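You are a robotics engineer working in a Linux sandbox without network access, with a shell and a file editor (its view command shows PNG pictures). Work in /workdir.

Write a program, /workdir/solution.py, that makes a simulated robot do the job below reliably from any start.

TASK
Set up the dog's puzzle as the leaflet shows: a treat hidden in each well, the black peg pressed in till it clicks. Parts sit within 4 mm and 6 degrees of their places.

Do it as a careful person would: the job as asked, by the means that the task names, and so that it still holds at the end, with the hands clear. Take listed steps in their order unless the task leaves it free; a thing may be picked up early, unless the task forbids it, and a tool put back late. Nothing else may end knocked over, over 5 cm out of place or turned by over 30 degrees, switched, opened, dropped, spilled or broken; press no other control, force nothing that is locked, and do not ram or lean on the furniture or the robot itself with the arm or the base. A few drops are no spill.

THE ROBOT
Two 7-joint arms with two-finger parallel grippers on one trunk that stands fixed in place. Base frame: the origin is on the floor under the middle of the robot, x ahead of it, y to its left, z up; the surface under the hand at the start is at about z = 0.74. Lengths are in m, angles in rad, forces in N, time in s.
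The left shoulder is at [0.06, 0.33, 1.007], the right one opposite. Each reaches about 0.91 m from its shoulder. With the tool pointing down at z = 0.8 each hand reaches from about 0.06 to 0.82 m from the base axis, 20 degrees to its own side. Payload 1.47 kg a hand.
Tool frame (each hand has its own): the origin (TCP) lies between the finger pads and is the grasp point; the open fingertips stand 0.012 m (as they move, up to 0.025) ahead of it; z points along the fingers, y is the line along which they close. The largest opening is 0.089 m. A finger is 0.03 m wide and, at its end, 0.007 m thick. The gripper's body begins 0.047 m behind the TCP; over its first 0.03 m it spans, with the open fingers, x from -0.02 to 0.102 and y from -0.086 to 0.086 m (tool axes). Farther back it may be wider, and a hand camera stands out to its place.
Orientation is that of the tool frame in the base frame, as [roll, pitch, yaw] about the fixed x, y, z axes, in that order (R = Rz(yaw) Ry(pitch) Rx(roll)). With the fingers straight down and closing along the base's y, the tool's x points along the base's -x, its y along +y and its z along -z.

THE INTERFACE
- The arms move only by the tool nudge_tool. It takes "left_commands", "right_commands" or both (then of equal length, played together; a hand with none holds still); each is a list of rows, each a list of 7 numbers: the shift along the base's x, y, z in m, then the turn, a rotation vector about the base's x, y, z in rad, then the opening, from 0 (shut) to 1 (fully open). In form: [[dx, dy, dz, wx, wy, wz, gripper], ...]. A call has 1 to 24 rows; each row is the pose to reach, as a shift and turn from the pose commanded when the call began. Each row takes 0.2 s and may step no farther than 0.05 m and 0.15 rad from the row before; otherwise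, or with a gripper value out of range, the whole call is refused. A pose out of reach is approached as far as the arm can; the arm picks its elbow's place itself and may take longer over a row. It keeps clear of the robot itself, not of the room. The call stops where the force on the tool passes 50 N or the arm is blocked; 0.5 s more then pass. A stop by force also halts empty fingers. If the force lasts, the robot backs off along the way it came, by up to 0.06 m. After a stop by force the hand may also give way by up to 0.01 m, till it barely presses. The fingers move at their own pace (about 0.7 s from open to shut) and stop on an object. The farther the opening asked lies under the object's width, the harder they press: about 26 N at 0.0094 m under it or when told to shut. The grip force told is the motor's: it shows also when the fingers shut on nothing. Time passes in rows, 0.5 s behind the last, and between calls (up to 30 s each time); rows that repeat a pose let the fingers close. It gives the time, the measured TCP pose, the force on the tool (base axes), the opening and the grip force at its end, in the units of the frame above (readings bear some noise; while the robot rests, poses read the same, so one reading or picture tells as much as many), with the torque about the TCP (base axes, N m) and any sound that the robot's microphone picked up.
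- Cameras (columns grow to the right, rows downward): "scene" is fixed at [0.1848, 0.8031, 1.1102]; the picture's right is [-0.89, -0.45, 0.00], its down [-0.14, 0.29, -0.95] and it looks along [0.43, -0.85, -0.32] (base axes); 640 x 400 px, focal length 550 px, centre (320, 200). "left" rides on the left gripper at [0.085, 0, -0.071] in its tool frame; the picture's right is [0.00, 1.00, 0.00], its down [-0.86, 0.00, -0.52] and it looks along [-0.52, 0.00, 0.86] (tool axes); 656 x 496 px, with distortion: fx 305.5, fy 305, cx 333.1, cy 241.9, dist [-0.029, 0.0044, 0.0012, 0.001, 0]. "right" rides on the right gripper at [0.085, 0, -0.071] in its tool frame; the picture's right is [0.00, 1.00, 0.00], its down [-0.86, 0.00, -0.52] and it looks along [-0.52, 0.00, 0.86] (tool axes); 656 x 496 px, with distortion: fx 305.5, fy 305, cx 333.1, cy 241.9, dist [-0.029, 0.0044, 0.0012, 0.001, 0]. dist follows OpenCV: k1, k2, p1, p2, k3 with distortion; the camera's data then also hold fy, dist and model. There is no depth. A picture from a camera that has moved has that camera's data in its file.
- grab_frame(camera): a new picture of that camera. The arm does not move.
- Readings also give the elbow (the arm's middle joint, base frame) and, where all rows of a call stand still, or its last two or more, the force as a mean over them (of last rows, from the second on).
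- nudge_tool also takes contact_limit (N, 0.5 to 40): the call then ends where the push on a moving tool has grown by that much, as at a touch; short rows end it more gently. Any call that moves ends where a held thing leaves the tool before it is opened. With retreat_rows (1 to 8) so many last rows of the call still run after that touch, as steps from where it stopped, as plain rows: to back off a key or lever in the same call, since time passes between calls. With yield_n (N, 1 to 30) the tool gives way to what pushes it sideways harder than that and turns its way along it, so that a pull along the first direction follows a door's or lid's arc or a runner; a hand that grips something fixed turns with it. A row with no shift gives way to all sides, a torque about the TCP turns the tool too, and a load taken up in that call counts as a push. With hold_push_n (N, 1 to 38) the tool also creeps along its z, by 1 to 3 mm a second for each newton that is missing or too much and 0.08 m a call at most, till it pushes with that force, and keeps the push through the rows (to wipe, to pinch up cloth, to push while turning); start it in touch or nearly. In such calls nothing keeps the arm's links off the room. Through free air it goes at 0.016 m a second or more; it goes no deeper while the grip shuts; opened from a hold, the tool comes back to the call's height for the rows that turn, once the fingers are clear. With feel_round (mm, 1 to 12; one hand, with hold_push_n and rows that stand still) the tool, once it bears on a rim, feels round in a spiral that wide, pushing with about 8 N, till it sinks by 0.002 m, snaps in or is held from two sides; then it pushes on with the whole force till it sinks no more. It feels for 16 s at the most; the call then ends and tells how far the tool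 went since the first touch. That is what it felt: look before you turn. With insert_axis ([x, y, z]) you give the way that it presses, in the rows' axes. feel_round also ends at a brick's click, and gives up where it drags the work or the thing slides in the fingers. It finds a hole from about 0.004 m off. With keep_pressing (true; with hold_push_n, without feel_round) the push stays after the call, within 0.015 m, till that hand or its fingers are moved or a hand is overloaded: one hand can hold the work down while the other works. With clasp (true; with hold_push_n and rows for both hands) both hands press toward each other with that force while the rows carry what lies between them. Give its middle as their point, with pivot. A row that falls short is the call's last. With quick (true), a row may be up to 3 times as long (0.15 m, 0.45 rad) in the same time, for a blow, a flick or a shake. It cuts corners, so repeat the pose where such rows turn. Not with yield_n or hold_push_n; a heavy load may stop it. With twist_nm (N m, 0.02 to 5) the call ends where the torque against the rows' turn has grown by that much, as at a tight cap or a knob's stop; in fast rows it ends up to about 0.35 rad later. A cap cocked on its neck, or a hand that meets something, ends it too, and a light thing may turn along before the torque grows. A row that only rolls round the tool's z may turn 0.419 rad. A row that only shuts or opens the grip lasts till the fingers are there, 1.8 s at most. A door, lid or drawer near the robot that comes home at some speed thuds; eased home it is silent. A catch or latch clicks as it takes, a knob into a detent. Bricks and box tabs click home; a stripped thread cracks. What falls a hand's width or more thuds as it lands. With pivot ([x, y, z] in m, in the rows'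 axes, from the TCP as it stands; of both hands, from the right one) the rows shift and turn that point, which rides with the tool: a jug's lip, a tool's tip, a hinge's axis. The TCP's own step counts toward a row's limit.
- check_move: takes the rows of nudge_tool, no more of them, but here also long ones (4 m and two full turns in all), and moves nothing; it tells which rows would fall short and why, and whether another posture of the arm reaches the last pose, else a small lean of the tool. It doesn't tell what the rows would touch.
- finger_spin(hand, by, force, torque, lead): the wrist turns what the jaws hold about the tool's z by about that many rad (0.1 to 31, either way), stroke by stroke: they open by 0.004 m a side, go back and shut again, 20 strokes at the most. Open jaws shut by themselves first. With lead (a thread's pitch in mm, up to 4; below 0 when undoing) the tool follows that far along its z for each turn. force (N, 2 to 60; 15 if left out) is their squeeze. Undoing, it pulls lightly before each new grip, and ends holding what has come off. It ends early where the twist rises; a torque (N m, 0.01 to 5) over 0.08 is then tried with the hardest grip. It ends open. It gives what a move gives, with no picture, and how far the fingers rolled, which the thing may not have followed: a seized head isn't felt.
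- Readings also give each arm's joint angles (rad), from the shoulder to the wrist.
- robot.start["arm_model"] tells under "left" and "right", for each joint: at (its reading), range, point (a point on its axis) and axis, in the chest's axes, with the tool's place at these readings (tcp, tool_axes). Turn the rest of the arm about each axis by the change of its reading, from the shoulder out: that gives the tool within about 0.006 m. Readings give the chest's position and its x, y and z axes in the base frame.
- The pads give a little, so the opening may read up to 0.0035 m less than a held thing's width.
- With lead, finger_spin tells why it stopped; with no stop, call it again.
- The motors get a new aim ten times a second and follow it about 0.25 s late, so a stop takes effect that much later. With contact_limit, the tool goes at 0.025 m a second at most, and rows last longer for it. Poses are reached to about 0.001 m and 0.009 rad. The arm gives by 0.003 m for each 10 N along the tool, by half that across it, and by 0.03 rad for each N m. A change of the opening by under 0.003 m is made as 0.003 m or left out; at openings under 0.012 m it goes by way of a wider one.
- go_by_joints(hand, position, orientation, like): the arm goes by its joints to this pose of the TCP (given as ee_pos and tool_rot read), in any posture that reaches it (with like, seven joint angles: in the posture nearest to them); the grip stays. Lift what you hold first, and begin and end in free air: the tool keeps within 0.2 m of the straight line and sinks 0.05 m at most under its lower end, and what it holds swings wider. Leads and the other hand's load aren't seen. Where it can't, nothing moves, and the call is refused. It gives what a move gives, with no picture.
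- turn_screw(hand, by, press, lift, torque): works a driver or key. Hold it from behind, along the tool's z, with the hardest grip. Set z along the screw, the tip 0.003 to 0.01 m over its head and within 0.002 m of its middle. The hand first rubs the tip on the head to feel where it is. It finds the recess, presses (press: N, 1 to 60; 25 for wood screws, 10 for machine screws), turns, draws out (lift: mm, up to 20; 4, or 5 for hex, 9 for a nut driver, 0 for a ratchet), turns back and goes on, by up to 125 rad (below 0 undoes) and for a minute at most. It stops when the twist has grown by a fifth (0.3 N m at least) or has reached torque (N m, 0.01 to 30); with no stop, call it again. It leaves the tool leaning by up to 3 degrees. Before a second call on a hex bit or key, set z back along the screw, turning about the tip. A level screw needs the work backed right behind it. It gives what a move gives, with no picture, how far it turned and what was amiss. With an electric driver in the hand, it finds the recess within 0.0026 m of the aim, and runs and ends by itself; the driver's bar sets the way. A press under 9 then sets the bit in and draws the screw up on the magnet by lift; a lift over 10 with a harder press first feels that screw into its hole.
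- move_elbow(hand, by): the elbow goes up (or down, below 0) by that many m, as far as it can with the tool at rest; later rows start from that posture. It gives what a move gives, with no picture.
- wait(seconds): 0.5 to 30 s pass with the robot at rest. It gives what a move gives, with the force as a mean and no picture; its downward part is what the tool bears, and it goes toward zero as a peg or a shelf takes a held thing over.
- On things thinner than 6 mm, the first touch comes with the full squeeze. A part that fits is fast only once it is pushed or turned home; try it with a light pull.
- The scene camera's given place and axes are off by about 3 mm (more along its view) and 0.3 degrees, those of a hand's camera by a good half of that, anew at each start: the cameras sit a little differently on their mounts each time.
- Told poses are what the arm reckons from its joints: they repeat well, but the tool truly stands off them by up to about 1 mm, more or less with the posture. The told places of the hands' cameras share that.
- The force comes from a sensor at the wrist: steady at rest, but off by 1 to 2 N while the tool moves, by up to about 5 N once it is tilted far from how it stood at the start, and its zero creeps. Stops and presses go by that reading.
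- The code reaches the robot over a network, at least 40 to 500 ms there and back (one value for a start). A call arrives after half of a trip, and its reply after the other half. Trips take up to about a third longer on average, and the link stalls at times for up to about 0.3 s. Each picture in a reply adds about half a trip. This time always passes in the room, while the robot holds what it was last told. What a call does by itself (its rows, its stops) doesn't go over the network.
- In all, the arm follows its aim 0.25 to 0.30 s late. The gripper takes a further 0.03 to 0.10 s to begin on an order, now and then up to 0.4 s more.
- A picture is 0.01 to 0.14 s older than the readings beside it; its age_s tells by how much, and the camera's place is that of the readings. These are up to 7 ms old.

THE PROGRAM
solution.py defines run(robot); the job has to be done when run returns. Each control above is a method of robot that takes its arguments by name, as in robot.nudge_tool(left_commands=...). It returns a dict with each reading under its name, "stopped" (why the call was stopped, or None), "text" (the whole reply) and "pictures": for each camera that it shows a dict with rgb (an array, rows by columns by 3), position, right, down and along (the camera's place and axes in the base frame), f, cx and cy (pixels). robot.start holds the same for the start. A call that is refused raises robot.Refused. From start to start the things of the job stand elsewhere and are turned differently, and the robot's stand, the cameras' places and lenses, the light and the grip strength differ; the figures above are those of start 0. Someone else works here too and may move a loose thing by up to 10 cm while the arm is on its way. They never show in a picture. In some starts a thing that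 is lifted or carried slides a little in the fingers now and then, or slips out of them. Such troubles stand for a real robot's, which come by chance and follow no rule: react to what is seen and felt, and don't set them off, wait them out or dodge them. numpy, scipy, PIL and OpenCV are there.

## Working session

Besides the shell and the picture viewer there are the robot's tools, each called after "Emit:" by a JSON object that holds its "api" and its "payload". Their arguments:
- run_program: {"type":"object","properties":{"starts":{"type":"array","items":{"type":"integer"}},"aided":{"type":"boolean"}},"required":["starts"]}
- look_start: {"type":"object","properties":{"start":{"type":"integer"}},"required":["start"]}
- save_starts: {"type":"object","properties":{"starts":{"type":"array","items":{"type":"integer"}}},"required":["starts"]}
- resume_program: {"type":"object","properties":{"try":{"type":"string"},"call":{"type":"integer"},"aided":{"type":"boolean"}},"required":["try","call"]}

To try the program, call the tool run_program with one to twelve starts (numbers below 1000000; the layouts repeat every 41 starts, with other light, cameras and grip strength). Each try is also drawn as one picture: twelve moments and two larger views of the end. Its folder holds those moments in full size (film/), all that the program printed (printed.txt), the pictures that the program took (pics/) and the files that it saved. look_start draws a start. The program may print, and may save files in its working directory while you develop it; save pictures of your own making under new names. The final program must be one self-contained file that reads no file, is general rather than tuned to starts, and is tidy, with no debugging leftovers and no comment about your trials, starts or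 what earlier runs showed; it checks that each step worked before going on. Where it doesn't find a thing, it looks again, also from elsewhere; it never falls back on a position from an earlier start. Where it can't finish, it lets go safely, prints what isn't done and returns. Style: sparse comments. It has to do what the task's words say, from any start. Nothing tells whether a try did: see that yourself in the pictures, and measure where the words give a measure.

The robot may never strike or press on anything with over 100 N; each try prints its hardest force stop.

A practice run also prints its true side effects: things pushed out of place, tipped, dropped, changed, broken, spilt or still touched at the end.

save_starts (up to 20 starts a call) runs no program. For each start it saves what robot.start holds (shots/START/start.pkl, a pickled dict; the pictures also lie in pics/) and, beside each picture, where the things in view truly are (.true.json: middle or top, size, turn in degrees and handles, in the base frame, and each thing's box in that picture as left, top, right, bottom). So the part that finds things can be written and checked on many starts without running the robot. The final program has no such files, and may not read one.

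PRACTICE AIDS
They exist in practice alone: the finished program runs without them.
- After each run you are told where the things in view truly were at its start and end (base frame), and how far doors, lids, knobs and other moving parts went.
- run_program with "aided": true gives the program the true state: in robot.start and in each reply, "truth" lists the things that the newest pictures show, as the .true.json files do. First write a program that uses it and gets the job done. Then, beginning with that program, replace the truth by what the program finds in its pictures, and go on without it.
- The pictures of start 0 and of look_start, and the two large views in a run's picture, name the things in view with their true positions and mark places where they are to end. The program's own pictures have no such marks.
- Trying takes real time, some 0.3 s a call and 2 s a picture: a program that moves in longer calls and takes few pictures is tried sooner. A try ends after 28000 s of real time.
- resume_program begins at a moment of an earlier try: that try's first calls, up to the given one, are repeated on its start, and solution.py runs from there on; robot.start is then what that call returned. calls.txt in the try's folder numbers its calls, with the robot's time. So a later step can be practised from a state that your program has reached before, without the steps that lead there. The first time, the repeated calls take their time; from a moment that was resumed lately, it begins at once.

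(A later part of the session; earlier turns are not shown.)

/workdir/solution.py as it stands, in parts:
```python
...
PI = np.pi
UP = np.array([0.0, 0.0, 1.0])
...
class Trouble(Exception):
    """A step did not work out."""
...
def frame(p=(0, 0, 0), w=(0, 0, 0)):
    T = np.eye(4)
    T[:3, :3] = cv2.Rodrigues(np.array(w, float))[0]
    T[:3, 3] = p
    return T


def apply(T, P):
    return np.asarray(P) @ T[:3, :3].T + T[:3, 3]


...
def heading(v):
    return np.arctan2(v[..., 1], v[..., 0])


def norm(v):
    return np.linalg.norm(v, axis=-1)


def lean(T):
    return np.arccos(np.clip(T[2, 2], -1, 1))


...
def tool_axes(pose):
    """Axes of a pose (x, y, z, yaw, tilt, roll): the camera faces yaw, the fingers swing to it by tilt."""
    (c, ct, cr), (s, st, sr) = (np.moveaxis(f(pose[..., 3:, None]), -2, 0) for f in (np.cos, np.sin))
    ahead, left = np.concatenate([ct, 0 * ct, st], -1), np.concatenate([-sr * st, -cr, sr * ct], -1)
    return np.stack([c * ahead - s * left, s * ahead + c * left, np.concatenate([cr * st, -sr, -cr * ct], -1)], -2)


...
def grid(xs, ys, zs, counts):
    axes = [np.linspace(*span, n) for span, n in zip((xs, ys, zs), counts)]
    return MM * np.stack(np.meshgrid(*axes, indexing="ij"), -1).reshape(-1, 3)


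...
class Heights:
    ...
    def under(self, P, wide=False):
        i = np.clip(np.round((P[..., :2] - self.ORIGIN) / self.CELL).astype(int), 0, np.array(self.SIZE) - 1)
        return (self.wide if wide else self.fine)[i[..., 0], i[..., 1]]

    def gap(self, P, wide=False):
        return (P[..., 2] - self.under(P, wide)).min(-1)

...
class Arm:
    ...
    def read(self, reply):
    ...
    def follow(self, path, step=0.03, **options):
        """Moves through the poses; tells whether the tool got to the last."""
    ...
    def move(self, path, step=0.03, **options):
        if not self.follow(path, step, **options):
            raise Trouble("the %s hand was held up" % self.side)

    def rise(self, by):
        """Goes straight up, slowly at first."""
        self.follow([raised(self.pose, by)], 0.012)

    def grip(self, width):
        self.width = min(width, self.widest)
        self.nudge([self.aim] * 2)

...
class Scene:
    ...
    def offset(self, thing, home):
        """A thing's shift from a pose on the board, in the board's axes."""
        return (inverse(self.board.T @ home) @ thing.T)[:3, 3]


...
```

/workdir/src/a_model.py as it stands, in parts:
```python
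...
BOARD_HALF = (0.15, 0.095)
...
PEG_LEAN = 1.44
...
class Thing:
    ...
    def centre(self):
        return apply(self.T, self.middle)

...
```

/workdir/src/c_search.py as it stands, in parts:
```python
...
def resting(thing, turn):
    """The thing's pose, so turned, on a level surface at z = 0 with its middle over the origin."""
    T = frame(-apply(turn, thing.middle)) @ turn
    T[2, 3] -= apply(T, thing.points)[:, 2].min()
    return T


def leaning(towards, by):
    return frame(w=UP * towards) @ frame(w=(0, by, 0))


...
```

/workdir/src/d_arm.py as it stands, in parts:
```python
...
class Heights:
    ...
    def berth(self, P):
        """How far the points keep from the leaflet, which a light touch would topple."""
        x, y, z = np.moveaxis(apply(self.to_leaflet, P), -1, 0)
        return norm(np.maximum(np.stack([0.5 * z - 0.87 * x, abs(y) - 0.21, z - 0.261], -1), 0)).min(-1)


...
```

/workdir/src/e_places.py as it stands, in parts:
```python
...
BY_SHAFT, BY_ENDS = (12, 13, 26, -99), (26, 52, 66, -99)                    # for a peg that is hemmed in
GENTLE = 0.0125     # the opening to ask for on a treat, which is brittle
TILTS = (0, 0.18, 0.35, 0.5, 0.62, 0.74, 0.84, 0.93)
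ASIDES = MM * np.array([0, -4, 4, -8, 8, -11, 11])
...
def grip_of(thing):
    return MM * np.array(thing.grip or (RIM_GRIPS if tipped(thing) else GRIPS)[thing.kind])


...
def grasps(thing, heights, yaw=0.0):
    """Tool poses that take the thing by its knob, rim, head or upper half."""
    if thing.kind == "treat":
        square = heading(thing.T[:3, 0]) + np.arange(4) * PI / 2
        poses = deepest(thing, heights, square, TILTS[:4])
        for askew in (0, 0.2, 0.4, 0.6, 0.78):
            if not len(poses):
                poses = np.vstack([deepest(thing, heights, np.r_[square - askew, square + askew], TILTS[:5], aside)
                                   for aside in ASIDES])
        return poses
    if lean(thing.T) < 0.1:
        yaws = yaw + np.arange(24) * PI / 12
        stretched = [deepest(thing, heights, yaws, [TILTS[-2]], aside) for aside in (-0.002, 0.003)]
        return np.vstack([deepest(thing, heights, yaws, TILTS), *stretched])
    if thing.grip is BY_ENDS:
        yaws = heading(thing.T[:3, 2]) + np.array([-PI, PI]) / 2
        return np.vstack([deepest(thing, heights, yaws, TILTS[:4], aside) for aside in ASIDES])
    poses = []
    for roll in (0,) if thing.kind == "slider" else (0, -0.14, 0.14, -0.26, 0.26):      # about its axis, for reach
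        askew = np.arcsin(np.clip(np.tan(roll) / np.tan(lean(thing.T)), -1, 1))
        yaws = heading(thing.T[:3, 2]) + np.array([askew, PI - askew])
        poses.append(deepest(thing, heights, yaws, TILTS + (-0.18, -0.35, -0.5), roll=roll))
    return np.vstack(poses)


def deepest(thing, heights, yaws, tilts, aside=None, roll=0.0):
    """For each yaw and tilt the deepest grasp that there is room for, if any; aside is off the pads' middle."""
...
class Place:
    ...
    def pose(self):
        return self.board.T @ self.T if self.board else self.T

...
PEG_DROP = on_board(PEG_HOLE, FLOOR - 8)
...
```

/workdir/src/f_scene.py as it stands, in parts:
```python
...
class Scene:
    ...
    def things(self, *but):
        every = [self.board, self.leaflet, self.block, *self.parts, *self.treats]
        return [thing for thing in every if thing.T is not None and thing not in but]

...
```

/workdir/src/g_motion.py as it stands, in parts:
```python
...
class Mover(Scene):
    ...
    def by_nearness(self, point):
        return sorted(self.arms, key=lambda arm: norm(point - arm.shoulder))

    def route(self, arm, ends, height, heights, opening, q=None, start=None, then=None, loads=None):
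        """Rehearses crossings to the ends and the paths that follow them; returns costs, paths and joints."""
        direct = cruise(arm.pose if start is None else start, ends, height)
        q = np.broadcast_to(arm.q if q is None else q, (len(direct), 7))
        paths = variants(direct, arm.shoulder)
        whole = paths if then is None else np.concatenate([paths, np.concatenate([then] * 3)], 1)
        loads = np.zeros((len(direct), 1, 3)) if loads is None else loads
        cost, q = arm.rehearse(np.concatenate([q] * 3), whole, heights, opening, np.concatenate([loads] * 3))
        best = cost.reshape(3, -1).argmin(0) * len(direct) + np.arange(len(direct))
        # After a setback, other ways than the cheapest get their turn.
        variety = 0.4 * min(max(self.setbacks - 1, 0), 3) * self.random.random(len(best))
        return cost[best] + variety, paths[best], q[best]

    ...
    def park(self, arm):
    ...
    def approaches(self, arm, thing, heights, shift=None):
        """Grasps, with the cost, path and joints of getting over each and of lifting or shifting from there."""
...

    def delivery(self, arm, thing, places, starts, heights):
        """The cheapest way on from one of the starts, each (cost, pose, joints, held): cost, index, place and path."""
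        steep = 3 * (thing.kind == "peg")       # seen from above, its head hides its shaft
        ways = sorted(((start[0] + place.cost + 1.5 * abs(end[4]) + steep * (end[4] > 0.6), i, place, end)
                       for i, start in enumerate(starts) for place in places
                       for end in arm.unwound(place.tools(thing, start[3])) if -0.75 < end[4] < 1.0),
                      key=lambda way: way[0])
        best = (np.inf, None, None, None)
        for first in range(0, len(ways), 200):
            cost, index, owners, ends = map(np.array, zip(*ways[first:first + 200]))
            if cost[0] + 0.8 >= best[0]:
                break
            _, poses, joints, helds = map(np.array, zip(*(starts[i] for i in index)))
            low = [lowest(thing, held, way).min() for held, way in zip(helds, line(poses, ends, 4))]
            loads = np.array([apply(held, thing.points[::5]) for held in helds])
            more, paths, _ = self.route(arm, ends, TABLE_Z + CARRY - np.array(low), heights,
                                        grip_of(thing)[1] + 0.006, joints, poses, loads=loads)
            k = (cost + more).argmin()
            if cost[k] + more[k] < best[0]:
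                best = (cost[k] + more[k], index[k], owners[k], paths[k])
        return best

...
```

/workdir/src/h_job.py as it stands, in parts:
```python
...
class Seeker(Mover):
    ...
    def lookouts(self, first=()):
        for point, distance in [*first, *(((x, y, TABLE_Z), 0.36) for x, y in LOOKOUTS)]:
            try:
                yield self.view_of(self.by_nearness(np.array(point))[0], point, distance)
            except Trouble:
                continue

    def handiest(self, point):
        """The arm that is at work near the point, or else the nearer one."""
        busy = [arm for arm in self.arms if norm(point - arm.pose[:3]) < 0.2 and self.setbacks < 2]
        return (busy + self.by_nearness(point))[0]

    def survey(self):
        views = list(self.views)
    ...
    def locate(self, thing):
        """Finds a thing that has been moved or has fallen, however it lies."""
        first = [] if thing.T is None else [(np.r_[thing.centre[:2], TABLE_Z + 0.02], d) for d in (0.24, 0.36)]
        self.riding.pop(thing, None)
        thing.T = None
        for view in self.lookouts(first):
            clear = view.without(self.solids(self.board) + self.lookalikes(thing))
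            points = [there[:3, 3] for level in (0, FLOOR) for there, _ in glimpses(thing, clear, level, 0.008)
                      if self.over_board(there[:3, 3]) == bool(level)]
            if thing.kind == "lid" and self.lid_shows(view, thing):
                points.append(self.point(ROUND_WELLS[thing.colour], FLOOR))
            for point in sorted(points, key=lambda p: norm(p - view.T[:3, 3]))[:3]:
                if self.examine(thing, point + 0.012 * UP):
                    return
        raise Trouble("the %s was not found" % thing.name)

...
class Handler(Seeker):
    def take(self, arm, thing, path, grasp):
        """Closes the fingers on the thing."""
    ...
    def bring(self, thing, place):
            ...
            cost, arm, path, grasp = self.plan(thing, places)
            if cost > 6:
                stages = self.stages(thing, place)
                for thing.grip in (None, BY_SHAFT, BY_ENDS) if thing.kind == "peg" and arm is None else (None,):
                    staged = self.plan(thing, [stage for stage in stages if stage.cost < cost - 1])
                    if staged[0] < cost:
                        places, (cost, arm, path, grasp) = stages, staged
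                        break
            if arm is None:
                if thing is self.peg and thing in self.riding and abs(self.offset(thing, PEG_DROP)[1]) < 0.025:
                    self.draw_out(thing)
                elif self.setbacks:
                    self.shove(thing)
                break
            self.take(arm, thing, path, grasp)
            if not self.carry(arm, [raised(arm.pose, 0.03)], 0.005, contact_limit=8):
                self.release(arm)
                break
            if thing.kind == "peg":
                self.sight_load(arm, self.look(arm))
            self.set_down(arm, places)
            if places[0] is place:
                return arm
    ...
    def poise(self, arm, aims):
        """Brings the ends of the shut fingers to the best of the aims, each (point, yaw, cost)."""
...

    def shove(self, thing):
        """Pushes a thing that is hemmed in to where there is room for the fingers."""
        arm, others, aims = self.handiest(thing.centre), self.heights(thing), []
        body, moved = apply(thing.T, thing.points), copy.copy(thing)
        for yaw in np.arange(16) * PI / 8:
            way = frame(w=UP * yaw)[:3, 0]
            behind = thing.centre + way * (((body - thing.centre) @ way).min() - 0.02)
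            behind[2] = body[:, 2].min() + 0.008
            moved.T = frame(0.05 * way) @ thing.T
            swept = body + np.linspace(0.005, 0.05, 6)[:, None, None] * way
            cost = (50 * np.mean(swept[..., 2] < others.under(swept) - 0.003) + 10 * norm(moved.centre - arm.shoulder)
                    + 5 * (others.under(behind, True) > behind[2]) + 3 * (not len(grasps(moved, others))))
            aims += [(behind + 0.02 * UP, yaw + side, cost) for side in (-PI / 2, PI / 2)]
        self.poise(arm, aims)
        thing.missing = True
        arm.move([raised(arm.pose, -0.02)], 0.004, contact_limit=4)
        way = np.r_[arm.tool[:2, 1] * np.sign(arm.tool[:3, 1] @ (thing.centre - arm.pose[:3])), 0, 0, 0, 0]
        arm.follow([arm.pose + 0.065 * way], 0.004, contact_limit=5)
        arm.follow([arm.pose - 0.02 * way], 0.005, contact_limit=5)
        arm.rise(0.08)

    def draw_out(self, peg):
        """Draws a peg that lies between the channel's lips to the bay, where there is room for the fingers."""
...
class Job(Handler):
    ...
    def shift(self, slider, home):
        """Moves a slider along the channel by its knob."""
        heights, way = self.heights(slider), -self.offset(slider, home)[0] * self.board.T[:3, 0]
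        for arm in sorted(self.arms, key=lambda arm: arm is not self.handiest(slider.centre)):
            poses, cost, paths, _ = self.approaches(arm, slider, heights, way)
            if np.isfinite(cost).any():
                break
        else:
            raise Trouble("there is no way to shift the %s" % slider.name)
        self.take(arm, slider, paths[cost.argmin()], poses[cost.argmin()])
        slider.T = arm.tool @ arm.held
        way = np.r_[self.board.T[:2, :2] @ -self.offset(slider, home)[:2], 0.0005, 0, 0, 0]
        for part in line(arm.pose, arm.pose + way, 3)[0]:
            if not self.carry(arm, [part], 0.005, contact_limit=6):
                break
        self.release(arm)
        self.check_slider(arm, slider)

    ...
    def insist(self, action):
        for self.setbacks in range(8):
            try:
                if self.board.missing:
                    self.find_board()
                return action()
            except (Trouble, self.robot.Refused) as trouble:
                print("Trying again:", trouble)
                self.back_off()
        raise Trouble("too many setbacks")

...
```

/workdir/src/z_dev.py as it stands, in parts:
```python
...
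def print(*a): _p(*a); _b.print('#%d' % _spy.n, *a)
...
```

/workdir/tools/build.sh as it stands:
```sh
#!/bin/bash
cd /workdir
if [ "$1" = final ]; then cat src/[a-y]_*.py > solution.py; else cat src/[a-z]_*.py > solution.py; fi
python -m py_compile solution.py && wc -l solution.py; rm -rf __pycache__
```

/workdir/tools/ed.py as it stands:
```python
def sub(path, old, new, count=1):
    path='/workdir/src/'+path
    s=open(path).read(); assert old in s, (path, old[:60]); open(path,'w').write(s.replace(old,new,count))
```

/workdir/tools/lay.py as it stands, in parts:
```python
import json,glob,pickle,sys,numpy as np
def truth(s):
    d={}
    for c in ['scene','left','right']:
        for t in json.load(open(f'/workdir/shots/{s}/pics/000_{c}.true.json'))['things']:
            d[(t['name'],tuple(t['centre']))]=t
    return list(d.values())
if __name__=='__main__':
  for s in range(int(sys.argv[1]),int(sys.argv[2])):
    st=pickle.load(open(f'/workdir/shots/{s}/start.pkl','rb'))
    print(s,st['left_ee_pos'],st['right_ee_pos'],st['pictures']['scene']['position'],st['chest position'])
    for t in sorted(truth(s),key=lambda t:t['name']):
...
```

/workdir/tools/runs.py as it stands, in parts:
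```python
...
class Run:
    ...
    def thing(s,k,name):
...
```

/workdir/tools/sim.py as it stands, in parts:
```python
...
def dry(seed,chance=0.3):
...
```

View /workdir/view/a.png

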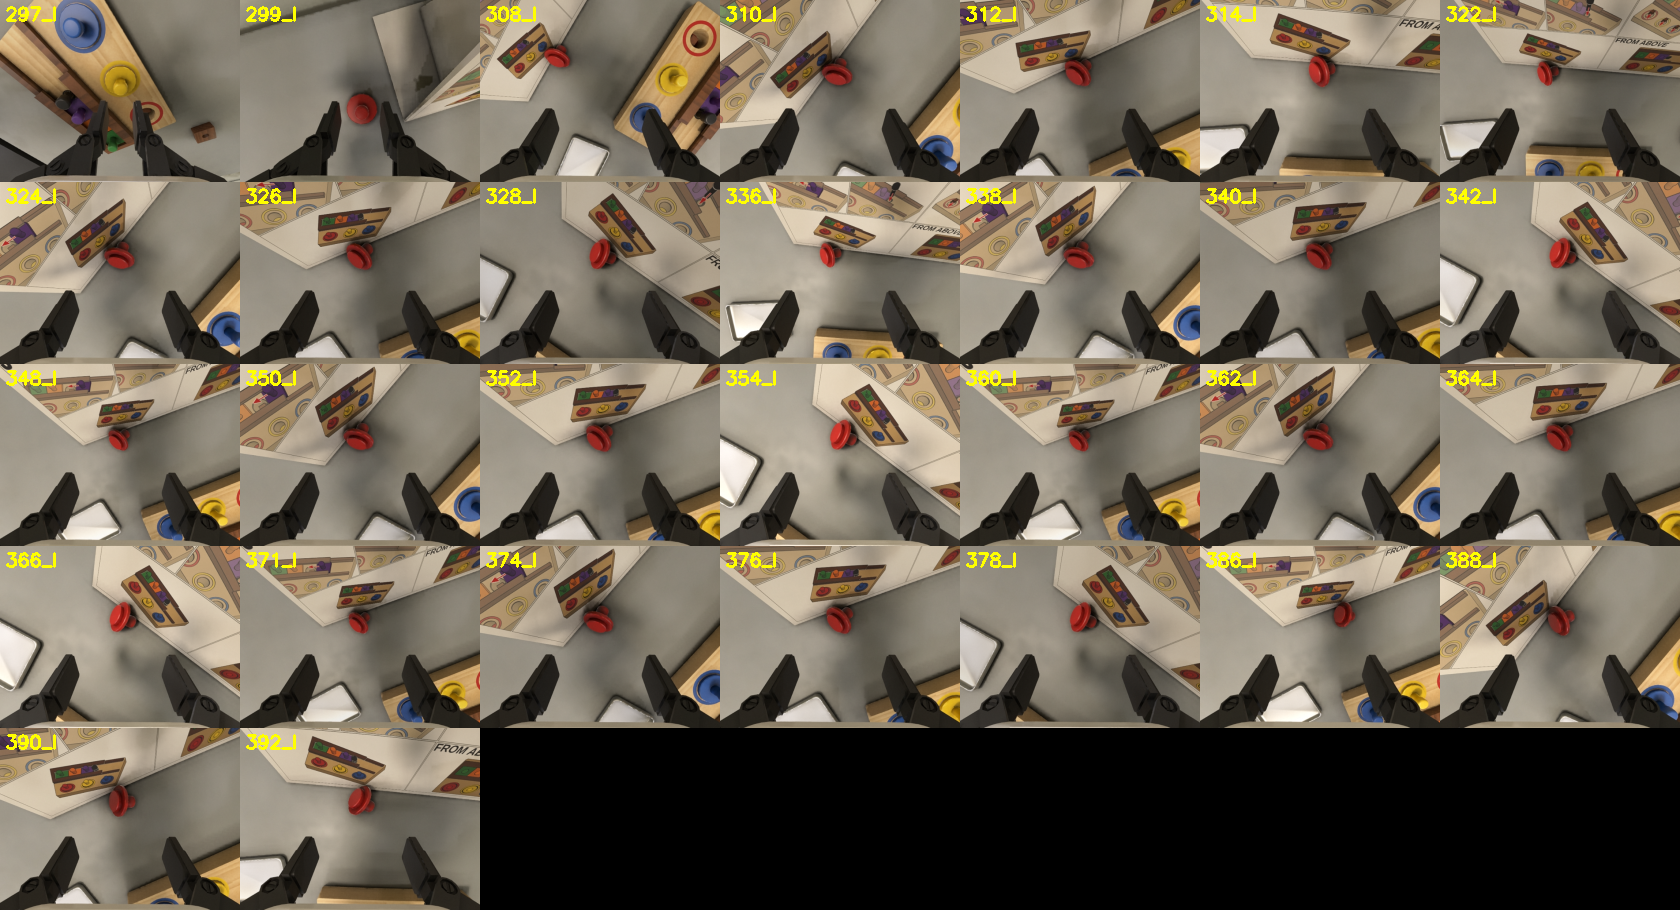

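```bash
cd /workdir; cp -r src old/src11; cp solution.py old/final_035.py; cd tools; python - <<'E'
from ed import sub
sub('e_places.py','''GENTLE = 0.0125''','''ANYHOW = (14, 40, 66, -99)      # only to draw a part along the table
GENTLE = 0.0125''')
sub('e_places.py','''    if lean(thing.T) < 0.1:
        yaws = yaw + np.arange(24) * PI / 12
''','''    if thing.grip is ANYHOW:
        poses = np.vstack([deepest(thing, heights, np.arange(24) * PI / 12, TILTS[:6], aside) for aside in ASIDES[::3]])
        across = (apply(thing.T, thing.points) - poses[:, None, :3]) @ tool_axes(poses)[..., 1:2]
        return poses[abs(across).max((1, 2)) < grip_of(thing)[2] / 2 - 0.003]
    if lean(thing.T) < 0.1:
        yaws = yaw + np.arange(24) * PI / 12
''')
sub('g_motion.py','''    def delivery(self''','''    def plan_shift(self, thing, shift):
        """The arm, path and grasp with which to move a thing along without lifting it."""
        heights = self.heights(thing)
        for arm in sorted(self.arms, key=lambda arm: arm is not self.handiest(thing.centre)):
            poses, cost, paths, _ = self.approaches(arm, thing, heights, shift)
            if np.isfinite(cost).any():
                return arm, paths[cost.argmin()], poses[cost.argmin()]
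        raise Trouble("there is no way to shift the %s" % thing.name)

    def delivery(self''')
h='''    def handiest(self, point):
        """The arm that is at work near the point, or else the nearer one."""
        busy = [arm for arm in self.arms if norm(point - arm.pose[:3]) < 0.2 and self.setbacks < 2]
        return (busy + self.by_nearness(point))[0]

'''
sub('h_job.py',h,'')
sub('g_motion.py','    def route(self',h+'    def route(self')
sub('h_job.py','''        heights, way = self.heights(slider), -self.offset(slider, home)[0] * self.board.T[:3, 0]
        for arm in sorted(self.arms, key=lambda arm: arm is not self.handiest(slider.centre)):
            poses, cost, paths, _ = self.approaches(arm, slider, heights, way)
            if np.isfinite(cost).any():
                break
        else:
            raise Trouble("there is no way to shift the %s" % slider.name)
        self.take(arm, slider, paths[cost.argmin()], poses[cost.argmin()])
''','''        arm, path, grasp = self.plan_shift(slider, -self.offset(slider, home)[0] * self.board.T[:3, 0])
        self.take(arm, slider, path, grasp)
''')
sub('h_job.py','''        thing.T = None
        for view in self.lookouts(first):''','''        thing.T = thing.grip = None
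        for view in self.lookouts(first):''')
sub('h_job.py','''            if arm is None:
                if thing is self.peg and thing in self.riding and abs(self.offset(thing, PEG_DROP)[1]) < 0.025:
                    self.draw_out(thing)
                elif self.setbacks:
                    self.shove(thing)
                break
''','''            if arm is None:
                self.dislodge(thing)
                break
''')
s=open('/workdir/src/h_job.py').read()
a=s.index('    def shove('); b=s.index('        self.poise(arm, aims)')
s=s[:a]+'''    def dislodge(self, thing):
        """Gets a thing that is hemmed in to where there is room for the fingers, by one means or another."""
        thing.grip, thing.missing = None, True
        if thing is self.peg and thing in self.riding and abs(self.offset(thing, PEG_DROP)[1]) < 0.025:
            self.draw_out(thing)
        elif self.setbacks % 2 and thing.kind != "treat":
            self.tug(thing)
        elif self.setbacks:
            self.shove(thing)

    def ways_out(self, thing, far):
        """Directions in which the thing might be moved so far along the table, as (cost, direction)."""
        others, body, moved = self.heights(thing), apply(thing.T, thing.points), copy.copy(thing)
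        for yaw in np.arange(16) * PI / 8:
            way = frame(w=UP * yaw)[:3, 0]
            moved.T = frame(far * way) @ thing.T
            swept = body + np.linspace(0.005, far, 8)[:, None, None] * way
            blocked = np.mean(swept[..., 2] < others.under(swept) - 0.003)
            reach = min(norm(moved.centre - arm.shoulder) for arm in self.arms)
            yield 50 * blocked + 10 * reach + 3 * (not len(grasps(moved, others))), way

    def tug(self, thing):
        """Pinches a part, however that turns it, and draws it along."""
        shift = 0.07 * min(self.ways_out(thing, 0.07), key=lambda pair: pair[0])[1]
        thing.grip = ANYHOW
        arm, path, grasp = self.plan_shift(thing, shift)
        self.park(arm.other)
        arm.width = opening = grip_of(thing)[2]
        arm.move(path, 0.04)
        arm.follow([grasp], 0.004, contact_limit=3)
        arm.grip(0)
        arm.follow([arm.pose + np.r_[shift + 0.001 * UP, 0, 0, 0]], 0.004, contact_limit=6)
        arm.grip(opening)
        arm.rise(0.08)

    def shove(self, thing):
        """Pushes a thing along with the shut fingers."""
        arm, others, body, aims = self.handiest(thing.centre), self.heights(thing), apply(thing.T, thing.points), []
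        for cost, way in self.ways_out(thing, 0.05):
            behind = thing.centre + way * (((body - thing.centre) @ way).min() - 0.02)
            behind[2] = body[:, 2].min() + 0.008
            if others.gap(behind + grid((-9, 9), (-15, 15), (0, 0), (3, 7, 1)) @ frame(w=-UP * heading(way))[:3, :3]) > 0:
                aims += [(behind + 0.02 * UP, heading(way) + side, cost) for side in (-PI / 2, PI / 2)]
        if not aims:
            raise Trouble("there is no room beside the %s" % thing.name)
'''+s[b:]
s=s.replace('''        self.poise(arm, aims)
        thing.missing = True
''','''        self.poise(arm, aims)
''')
s=s.replace('''            if others.gap(behind + grid((-9, 9), (-15, 15), (0, 0), (3, 7, 1)) @ frame(w=-UP * heading(way))[:3, :3]) > 0:
''','''            if others.gap(apply(frame(behind, UP * heading(way)), grid((-9, 9), (-17, 17), (0, 0), (3, 7, 1)))) > 0:
''')
s=s.replace('for self.setbacks in range(8):','for self.setbacks in range(12):')
open('/workdir/src/h_job.py','w').write(s)
E
./build.sh final; awk 'length>120' ../solution.py; cat sim.py; grep -n "def draw_out" -A12 ../src/h_job.py
```

```text
1883 solution.py
"""Kinematic dry run of the whole job with perfect perception."""
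import os; os.environ['OMP_NUM_THREADS']=os.environ['OPENBLAS_NUM_THREADS']='1'
import vis
from vis import *
from plantest import world, truth, warp
import pickle,time,io,contextlib
cv2.setNumThreads(1)
class Stub:
    def __init__(s,arm): s.T=arm.tool@NOM; s.tool=arm.tool; s.told=s.T
    def remount(s,m): pass
    def without(s,*a): return s
class Bot:
    Refused=RuntimeError
    def __init__(s,st): s.start=st; s.state={k:v for k,v in st.items() if k.startswith(('left','right'))}; s.n=0; s.bad=[]; s.t=0; s.H=None; s.last=np.zeros(3); s.berth={False:(999,''),True:(999,'')}
    def put(s,a,q,T):
        s.state[a.side+'_joint angles']=q.tolist(); s.state[a.side+'_ee_pos']=T[:3,3].tolist(); s.state[a.side+'_tool_rot']=Rotation.from_matrix(T[:3,:3]).as_euler('xyz').tolist()
    def nudge_tool(s,**k):
        side='left' if 'left_commands' in k else 'right'; a=getattr(s.job,side); q=a.q[None]; s.n+=1; stopped=None
        for r in k[side+'_commands']:
            T=frame(a.aim[:3,3]+r[:3]); T[:3,:3]=frame(w=r[3:6])[:3,:3]@a.aim[:3,:3]; s.t+=.2
            pose=np.r_[T[:3,3],heading(T[:3,1])+PI/2,np.arctan2(T[2,0],-T[2,2]),-np.arcsin(T[2,1])]
            q=a.solve(q,pose[None],3)
            if s.H is None: s.H=Heights([s.job.leaflet])
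            P=np.vstack([*hand_points(s.state[side+'_opening'])]+([apply(a.held,a.load.points)] if a.load else []))
            b=float(s.H.berth(apply(T,P))); flat=norm(T[:2,3]-s.last[:2])>.008; s.last=T[:3,3]
            s.berth[flat]=min(s.berth[flat],(round(b*1000),a.load.kind if a.load else ''))
            if (q[0]<a.range[:,0]).any() or (q[0]>a.range[:,1]).any() or norm(a.kinematics(q)[0][0]-T[:3,3])>.004:
                s.bad.append((s.n,side,q[0].round(2))); q=np.clip(q,*a.range.T)
        s.put(a,q[0],T); w=r[6]*a.widest; s.t+=1
        was=s.state[side+'_opening']
        near=[t for t in s.job.things() if t.kind in GRIPS and norm(grip_point(t)-T[:3,3])<.03]
        if a.load: w=max(w,was)
        elif near and was>.025: w=max(w,GRIPS[near[0].kind][1]*MM)
        s.state[side+'_opening']=w
        return dict(s.state,stopped=stopped,heard='snap')
    def go_by_joints(s,hand,position,orientation,like):
        a=getattr(s.job,hand); T=frame(position); T[:3,:3]=Rotation.from_euler('xyz',orientation).as_matrix()
        pose=np.r_[T[:3,3],heading(T[:3,1])+PI/2,np.arctan2(T[2,0],-T[2,2]),-np.arcsin(T[2,1])]
        s.put(a,a.solve(np.array(like)[None],pose[None],8)[0],T); s.t+=2; return dict(s.state,stopped=None)
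def scatter(J,rng):
    J.board.T=frame((rng.uniform(.44,.63),rng.uniform(-.18,.03),.74),UP*rng.uniform(-PI,PI))
    J.leaflet.T=frame((rng.uniform(.83,.88),rng.uniform(-.1,0),.74))
    J.block.T=frame((.707,-.323,.74)); taken=[(J.block.T[:2,3],.036)]
    def free(p,r):
        b=abs(apply(inverse(J.board.T),np.r_[p,.74])[:2])-(.15,.095)
        return norm(np.maximum(b,0))>r+.02 and all(norm(p-c)>r+s+.015 for c,s in taken) and not (p[0]>J.leaflet.T[0,3]-r-.03 and abs(p[1]-J.leaflet.T[1,3])<.21+r+.02)
    def draw(lo,hi,r):
        while True:
            p=rng.uniform(lo,hi)
            if free(p,r): taken.append((p,r)); return p
    D=frame((*draw((.62,.15),(.74,.31),.08),.744),UP*rng.uniform(-2,-1.3))
    for t,(x,y) in zip(J.treats,[(x,y) for x in (-.045,0,.045) for y in (-.023,.023)]): t.T=D@frame((x,y,0),UP*rng.uniform(-.4,.4))
    for t in J.lids.values(): t.T=frame((*draw((.40,.05),(.93,.5),.028),.74))
    for t in J.sliders.values(): t.T=frame((*draw((.38,-.5),(.87,-.08),.038),.74),UP*rng.uniform(-PI,PI))
    J.peg.T=frame((*draw((.42,-.5),(.81,0),.03),.74))@resting(J.peg,leaning(rng.uniform(-PI,PI),PEG_LEAN))
class Dry(Job):
    def look(s,arm): return Stub(arm)
    def track_board(s,v): return True
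    seek_board=track_board
    def note(s,v,but=None): pass
    def sight(s,t,v,spread=None):
        s.record(t,t.T)
        if t not in s.asked and t not in s.riding and s.rng.random()<s.chance: s.asked.add(t); t.missing=True; return False
        return True
    def sight_load(s,a,v): pass
    def holds_treat(s,v,c): return any(norm(t.centre[:2]-s.point(WELLS[c],0)[:2])<.01 for t in s.treats)
    def lid_shows(s,v,l): return norm((s.true if l.T is None else l.T)[:2,3]-s.point(ROUND_WELLS[l.colour],0)[:2])<.01
    def count_treats(s):
        for t in s.treats: t.missing=False
    def locate(s,t):
        s.true=t.T; Seeker.locate(s,t)
    def measure(s,t,p,views): s.record(t,s.true if t.T is None else t.T); return True
    def peg_in_hole(s):
        p=s.point(PEG_HOLE,PEG_LOOSE+PEG_LENGTH); s.view_of(s.handiest(p),p,.15); return norm(s.peg.centre[:2]-p[:2])<.01
    def plan(s,t,places,arms=None):
        r=Mover.plan(s,t,places,arms)
        if not arms: s.notes.append(t.kind[0]+('%s%.1f'%(r[1].side[0].upper(),r[0]) if r[1] else 'XX'))
        return r
def dry(seed,chance=0.3):
    s=seed%20; W=world(s); bot=Bot(W.robot.start); J=Dry(bot); bot.job=J; J.rng=np.random.default_rng(seed); J.asked=set(); J.chance=chance; J.notes=[]
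    for a,b in zip([J.board,J.leaflet,J.block,*J.parts],[W.board,W.leaflet,W.block,*W.parts]): a.T=b.T; a.score=1
    J.treats=W.treats
    if seed>=20 or any(t.T is None for t in J.parts) or len(J.treats)!=6:
        J.treats=[new_treat() for _ in range(6)]; scatter(J,J.rng)
    J.views=[Stub(a) for a in J.arms]
    vis.calibrate=lambda b,v:(np.zeros(6),1); vis.spot_leaflet=lambda v:None; vis.glimpses=lambda t,*a:[(J.true,1)]
    return J
def play(seed):
    import importlib; keep=vis.glimpses,vis.spot_leaflet
    t0=time.process_time(); J=dry(seed); out=io.StringIO(); bot=J.robot
    follow=Arm.follow
    def soft(a,path,step=.03,**o):
        if o.get('contact_limit')==3: path=[raised(a.pose,-.028)]
        return follow(a,path,step,**o)
    Arm.follow=soft; vis.Job_=vis.Job; vis.Job=lambda r:J
    try:
        with contextlib.redirect_stdout(out): vis.run(bot)
    finally: Arm.follow=follow; vis.Job=vis.Job_; vis.glimpses,vis.spot_leaflet=keep
    lines=[l for l in out.getvalue().splitlines() if 'not where it was' not in l and 'is set up' not in l]
    return '%d %s B%s n%d cpu%.0f %s %s'%(seed,' '.join(J.notes),list(bot.berth.values()),bot.n,time.process_time()-t0,bot.bad[:2] or '',lines[:3]+lines[-1:] if len(lines)>4 else lines or '')
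Dry.__mro__
if __name__=='__main__':
    from multiprocessing import Pool
    seeds=eval(sys.argv[1])
    for o in Pool(2).imap(play,seeds): print(o,flush=True)
325:    def draw_out(self, peg):
326-        """Draws a peg that lies between the channel's lips to the bay, where there is room for the fingers."""
327-        arm, way = self.handiest(peg.centre), self.board.T[:3, 0]
328-        self.touch(arm, apply(peg.T, 0.018 * UP) + 0.0065 * UP)     # on its shaft; by its head it would tip up
329-        way = way * (way @ (self.point(BAY, FLOOR) - peg.centre))
330-        arm.follow([arm.pose + np.r_[way, 0, 0, 0]], 0.004, hold_push_n=2, insert_axis=[0, 0, -1])
331-        arm.aim = arm.tool
332-        arm.rise(0.06)
333-        self.record(peg, frame(way) @ peg.T)
334-        self.check_slider(arm, self.sliders["purple"])
335-
336-    def back_off(self):
337-        """Sets down what is held and lifts the hands clear."""
```

```bash
cd /workdir/tools; cat > t54.py <<'E'
from sim import *
from multiprocessing import Pool
def case(seed):
    J=dry(20+seed,0); rng=np.random.default_rng(seed)
    for a in J.arms: J.park(a)
    J.setbacks=1
    kind=['lid','lid','slider','peg'][seed%4]; t={'lid':J.lids['red'],'slider':J.sliders['purple'],'peg':J.peg}[kind]
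    ln=PEG_LEAN if kind=='peg' else rng.choice([0,2.1,2.1,2.1,PI])
    T=resting(t,leaning(rng.uniform(-PI,PI),ln)); where='leaf' if seed%3 else 'board'
    if where=='leaf':
        P=apply(T,t.points); x=-(P[:,0]-P[:,2]*.577).max()
        t.T=J.leaflet.T@frame((x,rng.uniform(-.2,.2),0))@T
    else:
        k=rng.integers(4); P=apply(T,t.points); half=BOARD_HALF[k%2]
        t.T=J.board.T@frame(w=UP*k*PI/2)@frame((half-P[:,0].min(),rng.uniform(-1,1)*BOARD_HALF[1-k%2],0))@T
    for o in J.things(t,J.board,J.leaflet):
        if norm(o.centre-t.centre)<.06: o.T=None
    H=J.heights(t); normal=any(np.isfinite(J.approaches(a,t,H)[1]).any() for a in J.arms)
    out='%d %s %s lean%.1f at %s normal %s'%(seed,where,kind,ln,t.centre[:2],normal)
    if not normal:
        for f in (J.tug,J.shove):
            t.grip=None; t0=time.process_time()
            try: f(t); out+=' %s ok %s'%(f.__name__,J.robot.berth[False][0])
            except Trouble as e: out+=' %s NO'%f.__name__
            out+=' (%.1fs)'%(time.process_time()-t0)
    return out+(' BAD' if J.robot.bad else '')
if __name__=='__main__':
    for o in Pool(2).imap(case,range(96)): print(o,flush=True)
E
time python t54.py > /tmp/o54.txt; grep -c "normal True" /tmp/o54.txt; grep -v "normal True" /tmp/o54.txt
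```

```text
0multiprocessing.pool.RemoteTraceback: 
"""
Traceback (most recent call last):
  File "/workdir/tools/t54.py", line 4, in case
    J=dry(20+seed,0); rng=np.random.default_rng(seed)
  File "/workdir/tools/sim.py", line 80, in dry
    s=seed%20; W=world(s); bot=Bot(W.robot.start); J=Dry(bot); bot.job=J; J.rng=np.random.default_rng(seed); J.asked=set(); J.chance=chance; J.notes=[]
                 ~~~~~^^^
  File "/workdir/tools/plantest.py", line 10, in world
    J.leaflet.T=spot_leaflet(V)
                ~~~~~~~~~~~~^^^
TypeError: spot_leaflet() missing 2 required positional arguments: 'views' and 'overview'
"""

The above exception was the direct cause of the following exception:

Traceback (most recent call last):
  File "/workdir/tools/t54.py", line 28, in <module>
    for o in Pool(2).imap(case,range(96)): print(o,flush=True)
             ~~~~~~~~~~~~^^^^^^^^^^^^^^^^
TypeError: spot_leaflet() missing 2 required positional arguments: 'views' and 'overview'

real	0m2.221s
user	0m3.402s
sys	0m0.188s
```

```bash
cd /workdir/tools; sed -i 's/J.leaflet.T=spot_leaflet(V)/pass/' plantest.py; sed -i 's/vis.spot_leaflet=lambda v:None/vis.spot_leaflet=lambda *v:None/' sim.py; sed -i 's/J=dry(20+seed,0);/vis.spot_leaflet=lambda *a:None; J=dry(20+seed,0);/' t54.py; head -20 plantest.py; time python t54.py > /tmp/o54.txt; grep -c "normal True" /tmp/o54.txt; grep -v "normal True" /tmp/o54.txt
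```

```text
from vis import *
from lay import truth
import pickle,time
class Fake:
    Refused=RuntimeError
    def __init__(s,st): s.start=st
def world(s):
    J=Job(Fake(pickle.load(open(f'/workdir/shots/{s}/start.pkl','rb'))))
    V=[a.look(J.robot.start) for a in J.arms]
    pass
    by={t.name:t for t in [*J.sliders.values(),*J.lids.values(),J.block]}; by['puzzle board']=J.board
    for t in sorted(truth(s),key=lambda t:t['name']=='locking peg'):
        T=frame([*t['centre'][:2],t['foot_top_z'][0]],UP*np.radians(t['yaw']))
        if t['name'] in by: by[t['name']].T=T
        if t['name']=='dog treat': J.treats.append(Thing('treat','treat','brown')); J.treats[-1].T=T
        if t['name']=='locking peg':
            f=[x for v in V for x in spot(J.peg,v.without(J.board.solid())) if norm(apply(x[1],J.peg.middle)-t['centre'])<.03]
            J.peg.T=f[0][1] if f else frame([*t['centre'][:2],.74])@resting_poses(J.peg)[1]
    J.dish=[t.centre for t in J.treats]
    for a in J.arms: warp(a,np.array([.36,.46*np.sign(a.shoulder[1]),1,0,0,0])); a.parked_q=a.q
1
1 leaf lid lean2.1 at [ 0.81 -0.18] normal False tug ok 13 (1.0s) shove ok 0 (0.8s)multiprocessing.pool.RemoteTraceback: 
"""
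Traceback (most recent call last):
  File "/workdir/tools/t54.py", line 4, in case
    vis.spot_leaflet=lambda *a:None; J=dry(20+seed,0); rng=np.random.default_rng(seed)
                                       ~~~^^^^^^^^^^^
  File "/workdir/tools/sim.py", line 80, in dry
    s=seed%20; W=world(s); bot=Bot(W.robot.start); J=Dry(bot); bot.job=J; J.rng=np.random.default_rng(seed); J.asked=set(); J.chance=chance; J.notes=[]
                 ~~~~~^^^
  File "/workdir/tools/plantest.py", line 17, in world
    f=[x for v in V for x in spot(J.peg,v.without(J.board.solid())) if norm(apply(x[1],J.peg.middle)-t['centre'])<.03]
                             ~~~~^^^^^^^^^^^^^^^^^^^^^^^^^^^^^^^^^^
  File "/workdir/solution.py", line 507, in spot
    for there, area in glimpses(thing, view, DISH_FLOOR if thing.kind == "treat" else 0):
                       ~~~~~~~~^^^^^^^^^^^^^^^^^^^^^^^^^^^^^^^^^^^^^^^^^^^^^^^^^^^^^^^^^
  File "/workdir/tools/sim.py", line 86, in <lambda>
    vis.calibrate=lambda b,v:(np.zeros(6),1); vis.spot_leaflet=lambda *v:None; vis.glimpses=lambda t,*a:[(J.true,1)]
                                                                                                          ^^^^^^
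AttributeError: 'Dry' object has no attribute 'true'
"""

The above exception was the direct cause of the following exception:

Traceback (most recent call last):
  File "/workdir/tools/t54.py", line 28, in <module>
    for o in Pool(2).imap(case,range(96)): print(o,flush=True)
             ~~~~~~~~~~~~^^^^^^^^^^^^^^^^
AttributeError: 'Dry' object has no attribute 'true'

real	0m3.221s
user	0m5.624s
sys	0m0.272s
```

```bash
cd /workdir/tools; python - <<'E'
from ed import sub
sub('h_job.py','''            if others.gap(apply(frame(behind, UP * heading(way)), grid((-9, 9), (-17, 17), (0, 0), (3, 7, 1)))) > 0:
''','''            track = apply(frame(behind, UP * heading(way)), grid((-9, 60), (-17, 17), (0, 0), (15, 7, 1)))
            if others.gap(track) > 0:
''')
E
sed -i 's/vis.spot_leaflet=lambda \*a:None; J=dry(20+seed,0);/vis.spot_leaflet=lambda *a:None; vis.glimpses=G; J=dry(20+seed,0);/; s/^def case/G=vis.glimpses\ndef case/' t54.py;  time python t54.py > /tmp/o54.txt; grep -c "normal True" /tmp/o54.txt; grep -v "normal True" /tmp/o54.txt
```

```text
41
1 leaf lid lean2.1 at [ 0.81 -0.18] normal False tug ok 13 (1.4s) shove NO (0.9s)
2 leaf slider lean3.1 at [0.85 0.07] normal False tug ok 16 (0.6s) shove NO (0.3s)
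3 board peg lean1.4 at [ 0.49 -0.21] normal False tug ok 270 (1.5s) shove ok 253 (1.3s)
5 leaf lid lean2.1 at [ 0.83 -0.09] normal False tug ok 13 (1.4s) shove NO (0.9s)
6 board slider lean2.1 at [ 0.71 -0.08] normal False tug ok 105 (0.7s) shove ok 70 (0.6s)
7 leaf peg lean1.4 at [0.83 0.15] normal False tug NO (1.4s) shove NO (0.9s)
8 leaf lid lean2.1 at [ 0.81 -0.17] normal False tug ok 14 (1.4s) shove NO (0.9s)
9 board lid lean2.1 at [ 0.5  -0.19] normal False tug ok 265 (1.6s) shove ok 265 (1.3s)
10 leaf slider lean2.1 at [0.83 0.11] normal False tug ok 22 (0.7s) shove ok 9 (0.5s) BAD
13 leaf lid lean3.1 at [0.83 0.08] normal False tug ok 15 (1.3s) shove NO (0.9s)
15 board peg lean1.4 at [ 0.64 -0.18] normal False tug NO (1.4s) shove NO (0.9s)
17 leaf lid lean2.1 at [ 0.84 -0.05] normal False tug ok 20 (1.4s) shove NO (1.0s)
18 board slider lean3.1 at [ 0.42 -0.04] normal False tug ok 369 (0.9s) shove ok 359 (0.7s)
19 leaf peg lean1.4 at [0.82 0.13] normal False tug NO (1.5s) shove NO (0.9s)
20 leaf lid lean3.1 at [ 0.82 -0.18] normal False tug ok 13 (1.4s) shove NO (0.9s)
22 leaf slider lean2.1 at [ 0.83 -0.26] normal False tug ok 22 (0.6s) shove ok 10 (0.3s)
23 leaf peg lean1.4 at [0.86 0.02] normal False tug NO (1.4s) shove NO (0.9s)
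25 leaf lid lean2.1 at [ 0.85 -0.16] normal False tug ok 19 (1.3s) shove NO (0.9s)
26 leaf slider lean3.1 at [ 0.85 -0.18] normal False tug ok 14 (0.7s) shove NO (0.2s)
27 board peg lean1.4 at [ 0.73 -0.13] normal False tug NO (1.1s) shove NO (0.6s)
28 leaf lid lean2.1 at [0.84 0.07] normal False tug ok 20 (1.4s) shove NO (0.9s)
32 leaf lid lean3.1 at [ 0.82 -0.09] normal False tug ok 13 (0.9s) shove NO (0.6s)
35 leaf peg lean1.4 at [ 0.82 -0.07] normal False tug NO (0.9s) shove NO (0.6s)
38 leaf slider lean2.1 at [0.81 0.07] normal False tug ok 26 (0.4s) shove ok 12 (0.3s)
40 leaf lid lean2.1 at [0.87 0.16] normal False tug ok 15 (1.3s) shove NO (0.9s)
41 leaf lid lean2.1 at [ 0.85 -0.21] normal False tug ok 19 (0.9s) shove NO (0.6s)
43 leaf peg lean1.4 at [ 0.84 -0.26] normal False tug NO (1.0s) shove NO (0.6s)
44 leaf lid lean2.1 at [ 0.83 -0.05] normal False tug NO (1.3s) shove NO (0.8s)
46 leaf slider lean2.1 at [ 0.83 -0.14] normal False tug ok 15 (0.5s) shove ok 15 (0.4s)
47 leaf peg lean1.4 at [0.84 0.06] normal False tug NO (0.9s) shove NO (0.6s)
50 leaf slider lean2.1 at [ 0.84 -0.01] normal False tug NO (0.8s) shove ok 22 (0.6s) BAD
51 board peg lean1.4 at [ 0.62 -0.13] normal False tug ok 144 (1.0s) shove ok 144 (0.9s)
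52 leaf lid lean3.1 at [ 0.83 -0.02] normal False tug ok 15 (1.4s) shove NO (0.9s)
53 leaf lid lean2.1 at [ 0.87 -0.15] normal False tug ok 13 (1.0s) shove NO (0.6s)
55 leaf peg lean1.4 at [0.85 0.14] normal False tug NO (0.9s) shove NO (0.6s)
58 leaf slider lean2.1 at [ 0.84 -0.17] normal False tug ok 12 (0.5s) shove ok 7 (0.4s)
59 leaf peg lean1.4 at [0.81 0.04] normal False tug ok 21 (1.2s) shove NO (0.7s)
61 leaf lid lean2.1 at [0.84 0.01] normal False tug ok 22 (1.3s) shove NO (0.9s)
62 leaf slider lean2.1 at [0.85 0.05] normal False tug ok 15 (0.5s) shove ok 15 (0.3s) BAD
66 board slider lean3.1 at [ 0.55 -0.32] normal False tug ok 233 (0.9s) shove ok 213 (0.5s)
67 leaf peg lean1.4 at [ 0.83 -0.21] normal False tug ok 14 (1.1s) shove NO (0.6s)
68 leaf lid lean2.1 at [0.84 0.04] normal False tug ok 13 (1.2s) shove NO (0.7s)
70 leaf slider lean2.1 at [ 0.83 -0.1 ] normal False tug ok 25 (0.6s) shove ok 0 (0.3s) BAD
71 leaf peg lean1.4 at [ 0.84 -0.01] normal False tug NO (0.9s) shove NO (0.6s)
73 leaf lid lean3.1 at [ 0.84 -0.13] normal False tug ok 12 (1.0s) shove NO (0.7s)
75 board peg lean1.4 at [ 0.55 -0.16] normal False tug NO (1.3s) shove NO (0.9s)
80 leaf lid lean3.1 at [ 0.82 -0.19] normal False tug ok 13 (0.9s) shove NO (0.8s)
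82 leaf slider lean2.1 at [ 0.81 -0.14] normal False tug ok 16 (0.5s) shove ok 7 (0.4s)
83 leaf peg lean1.4 at [ 0.86 -0.2 ] normal False tug NO (1.1s) shove NO (0.6s)
86 leaf slider lean3.1 at [0.83 0.04] normal False tug ok 14 (0.4s) shove ok 5 (0.3s) BAD
88 leaf lid lean2.1 at [ 0.84 -0.  ] normal False tug NO (1.4s) shove NO (1.1s)
90 board slider lean2.1 at [ 0.49 -0.05] normal False tug ok 300 (0.7s) shove ok 291 (0.7s)
91 leaf peg lean1.4 at [0.85 0.14] normal False tug NO (1.1s) shove NO (0.7s)
92 leaf lid lean2.1 at [ 0.81 -0.15] normal False tug ok 13 (1.2s) shove NO (0.7s)
95 leaf peg lean1.4 at [0.85 0.07] normal False tug ok 24 (1.2s) shove NO (0.9s)
real	1m50.742s
user	3m34.092s
sys	0m1.966s
```

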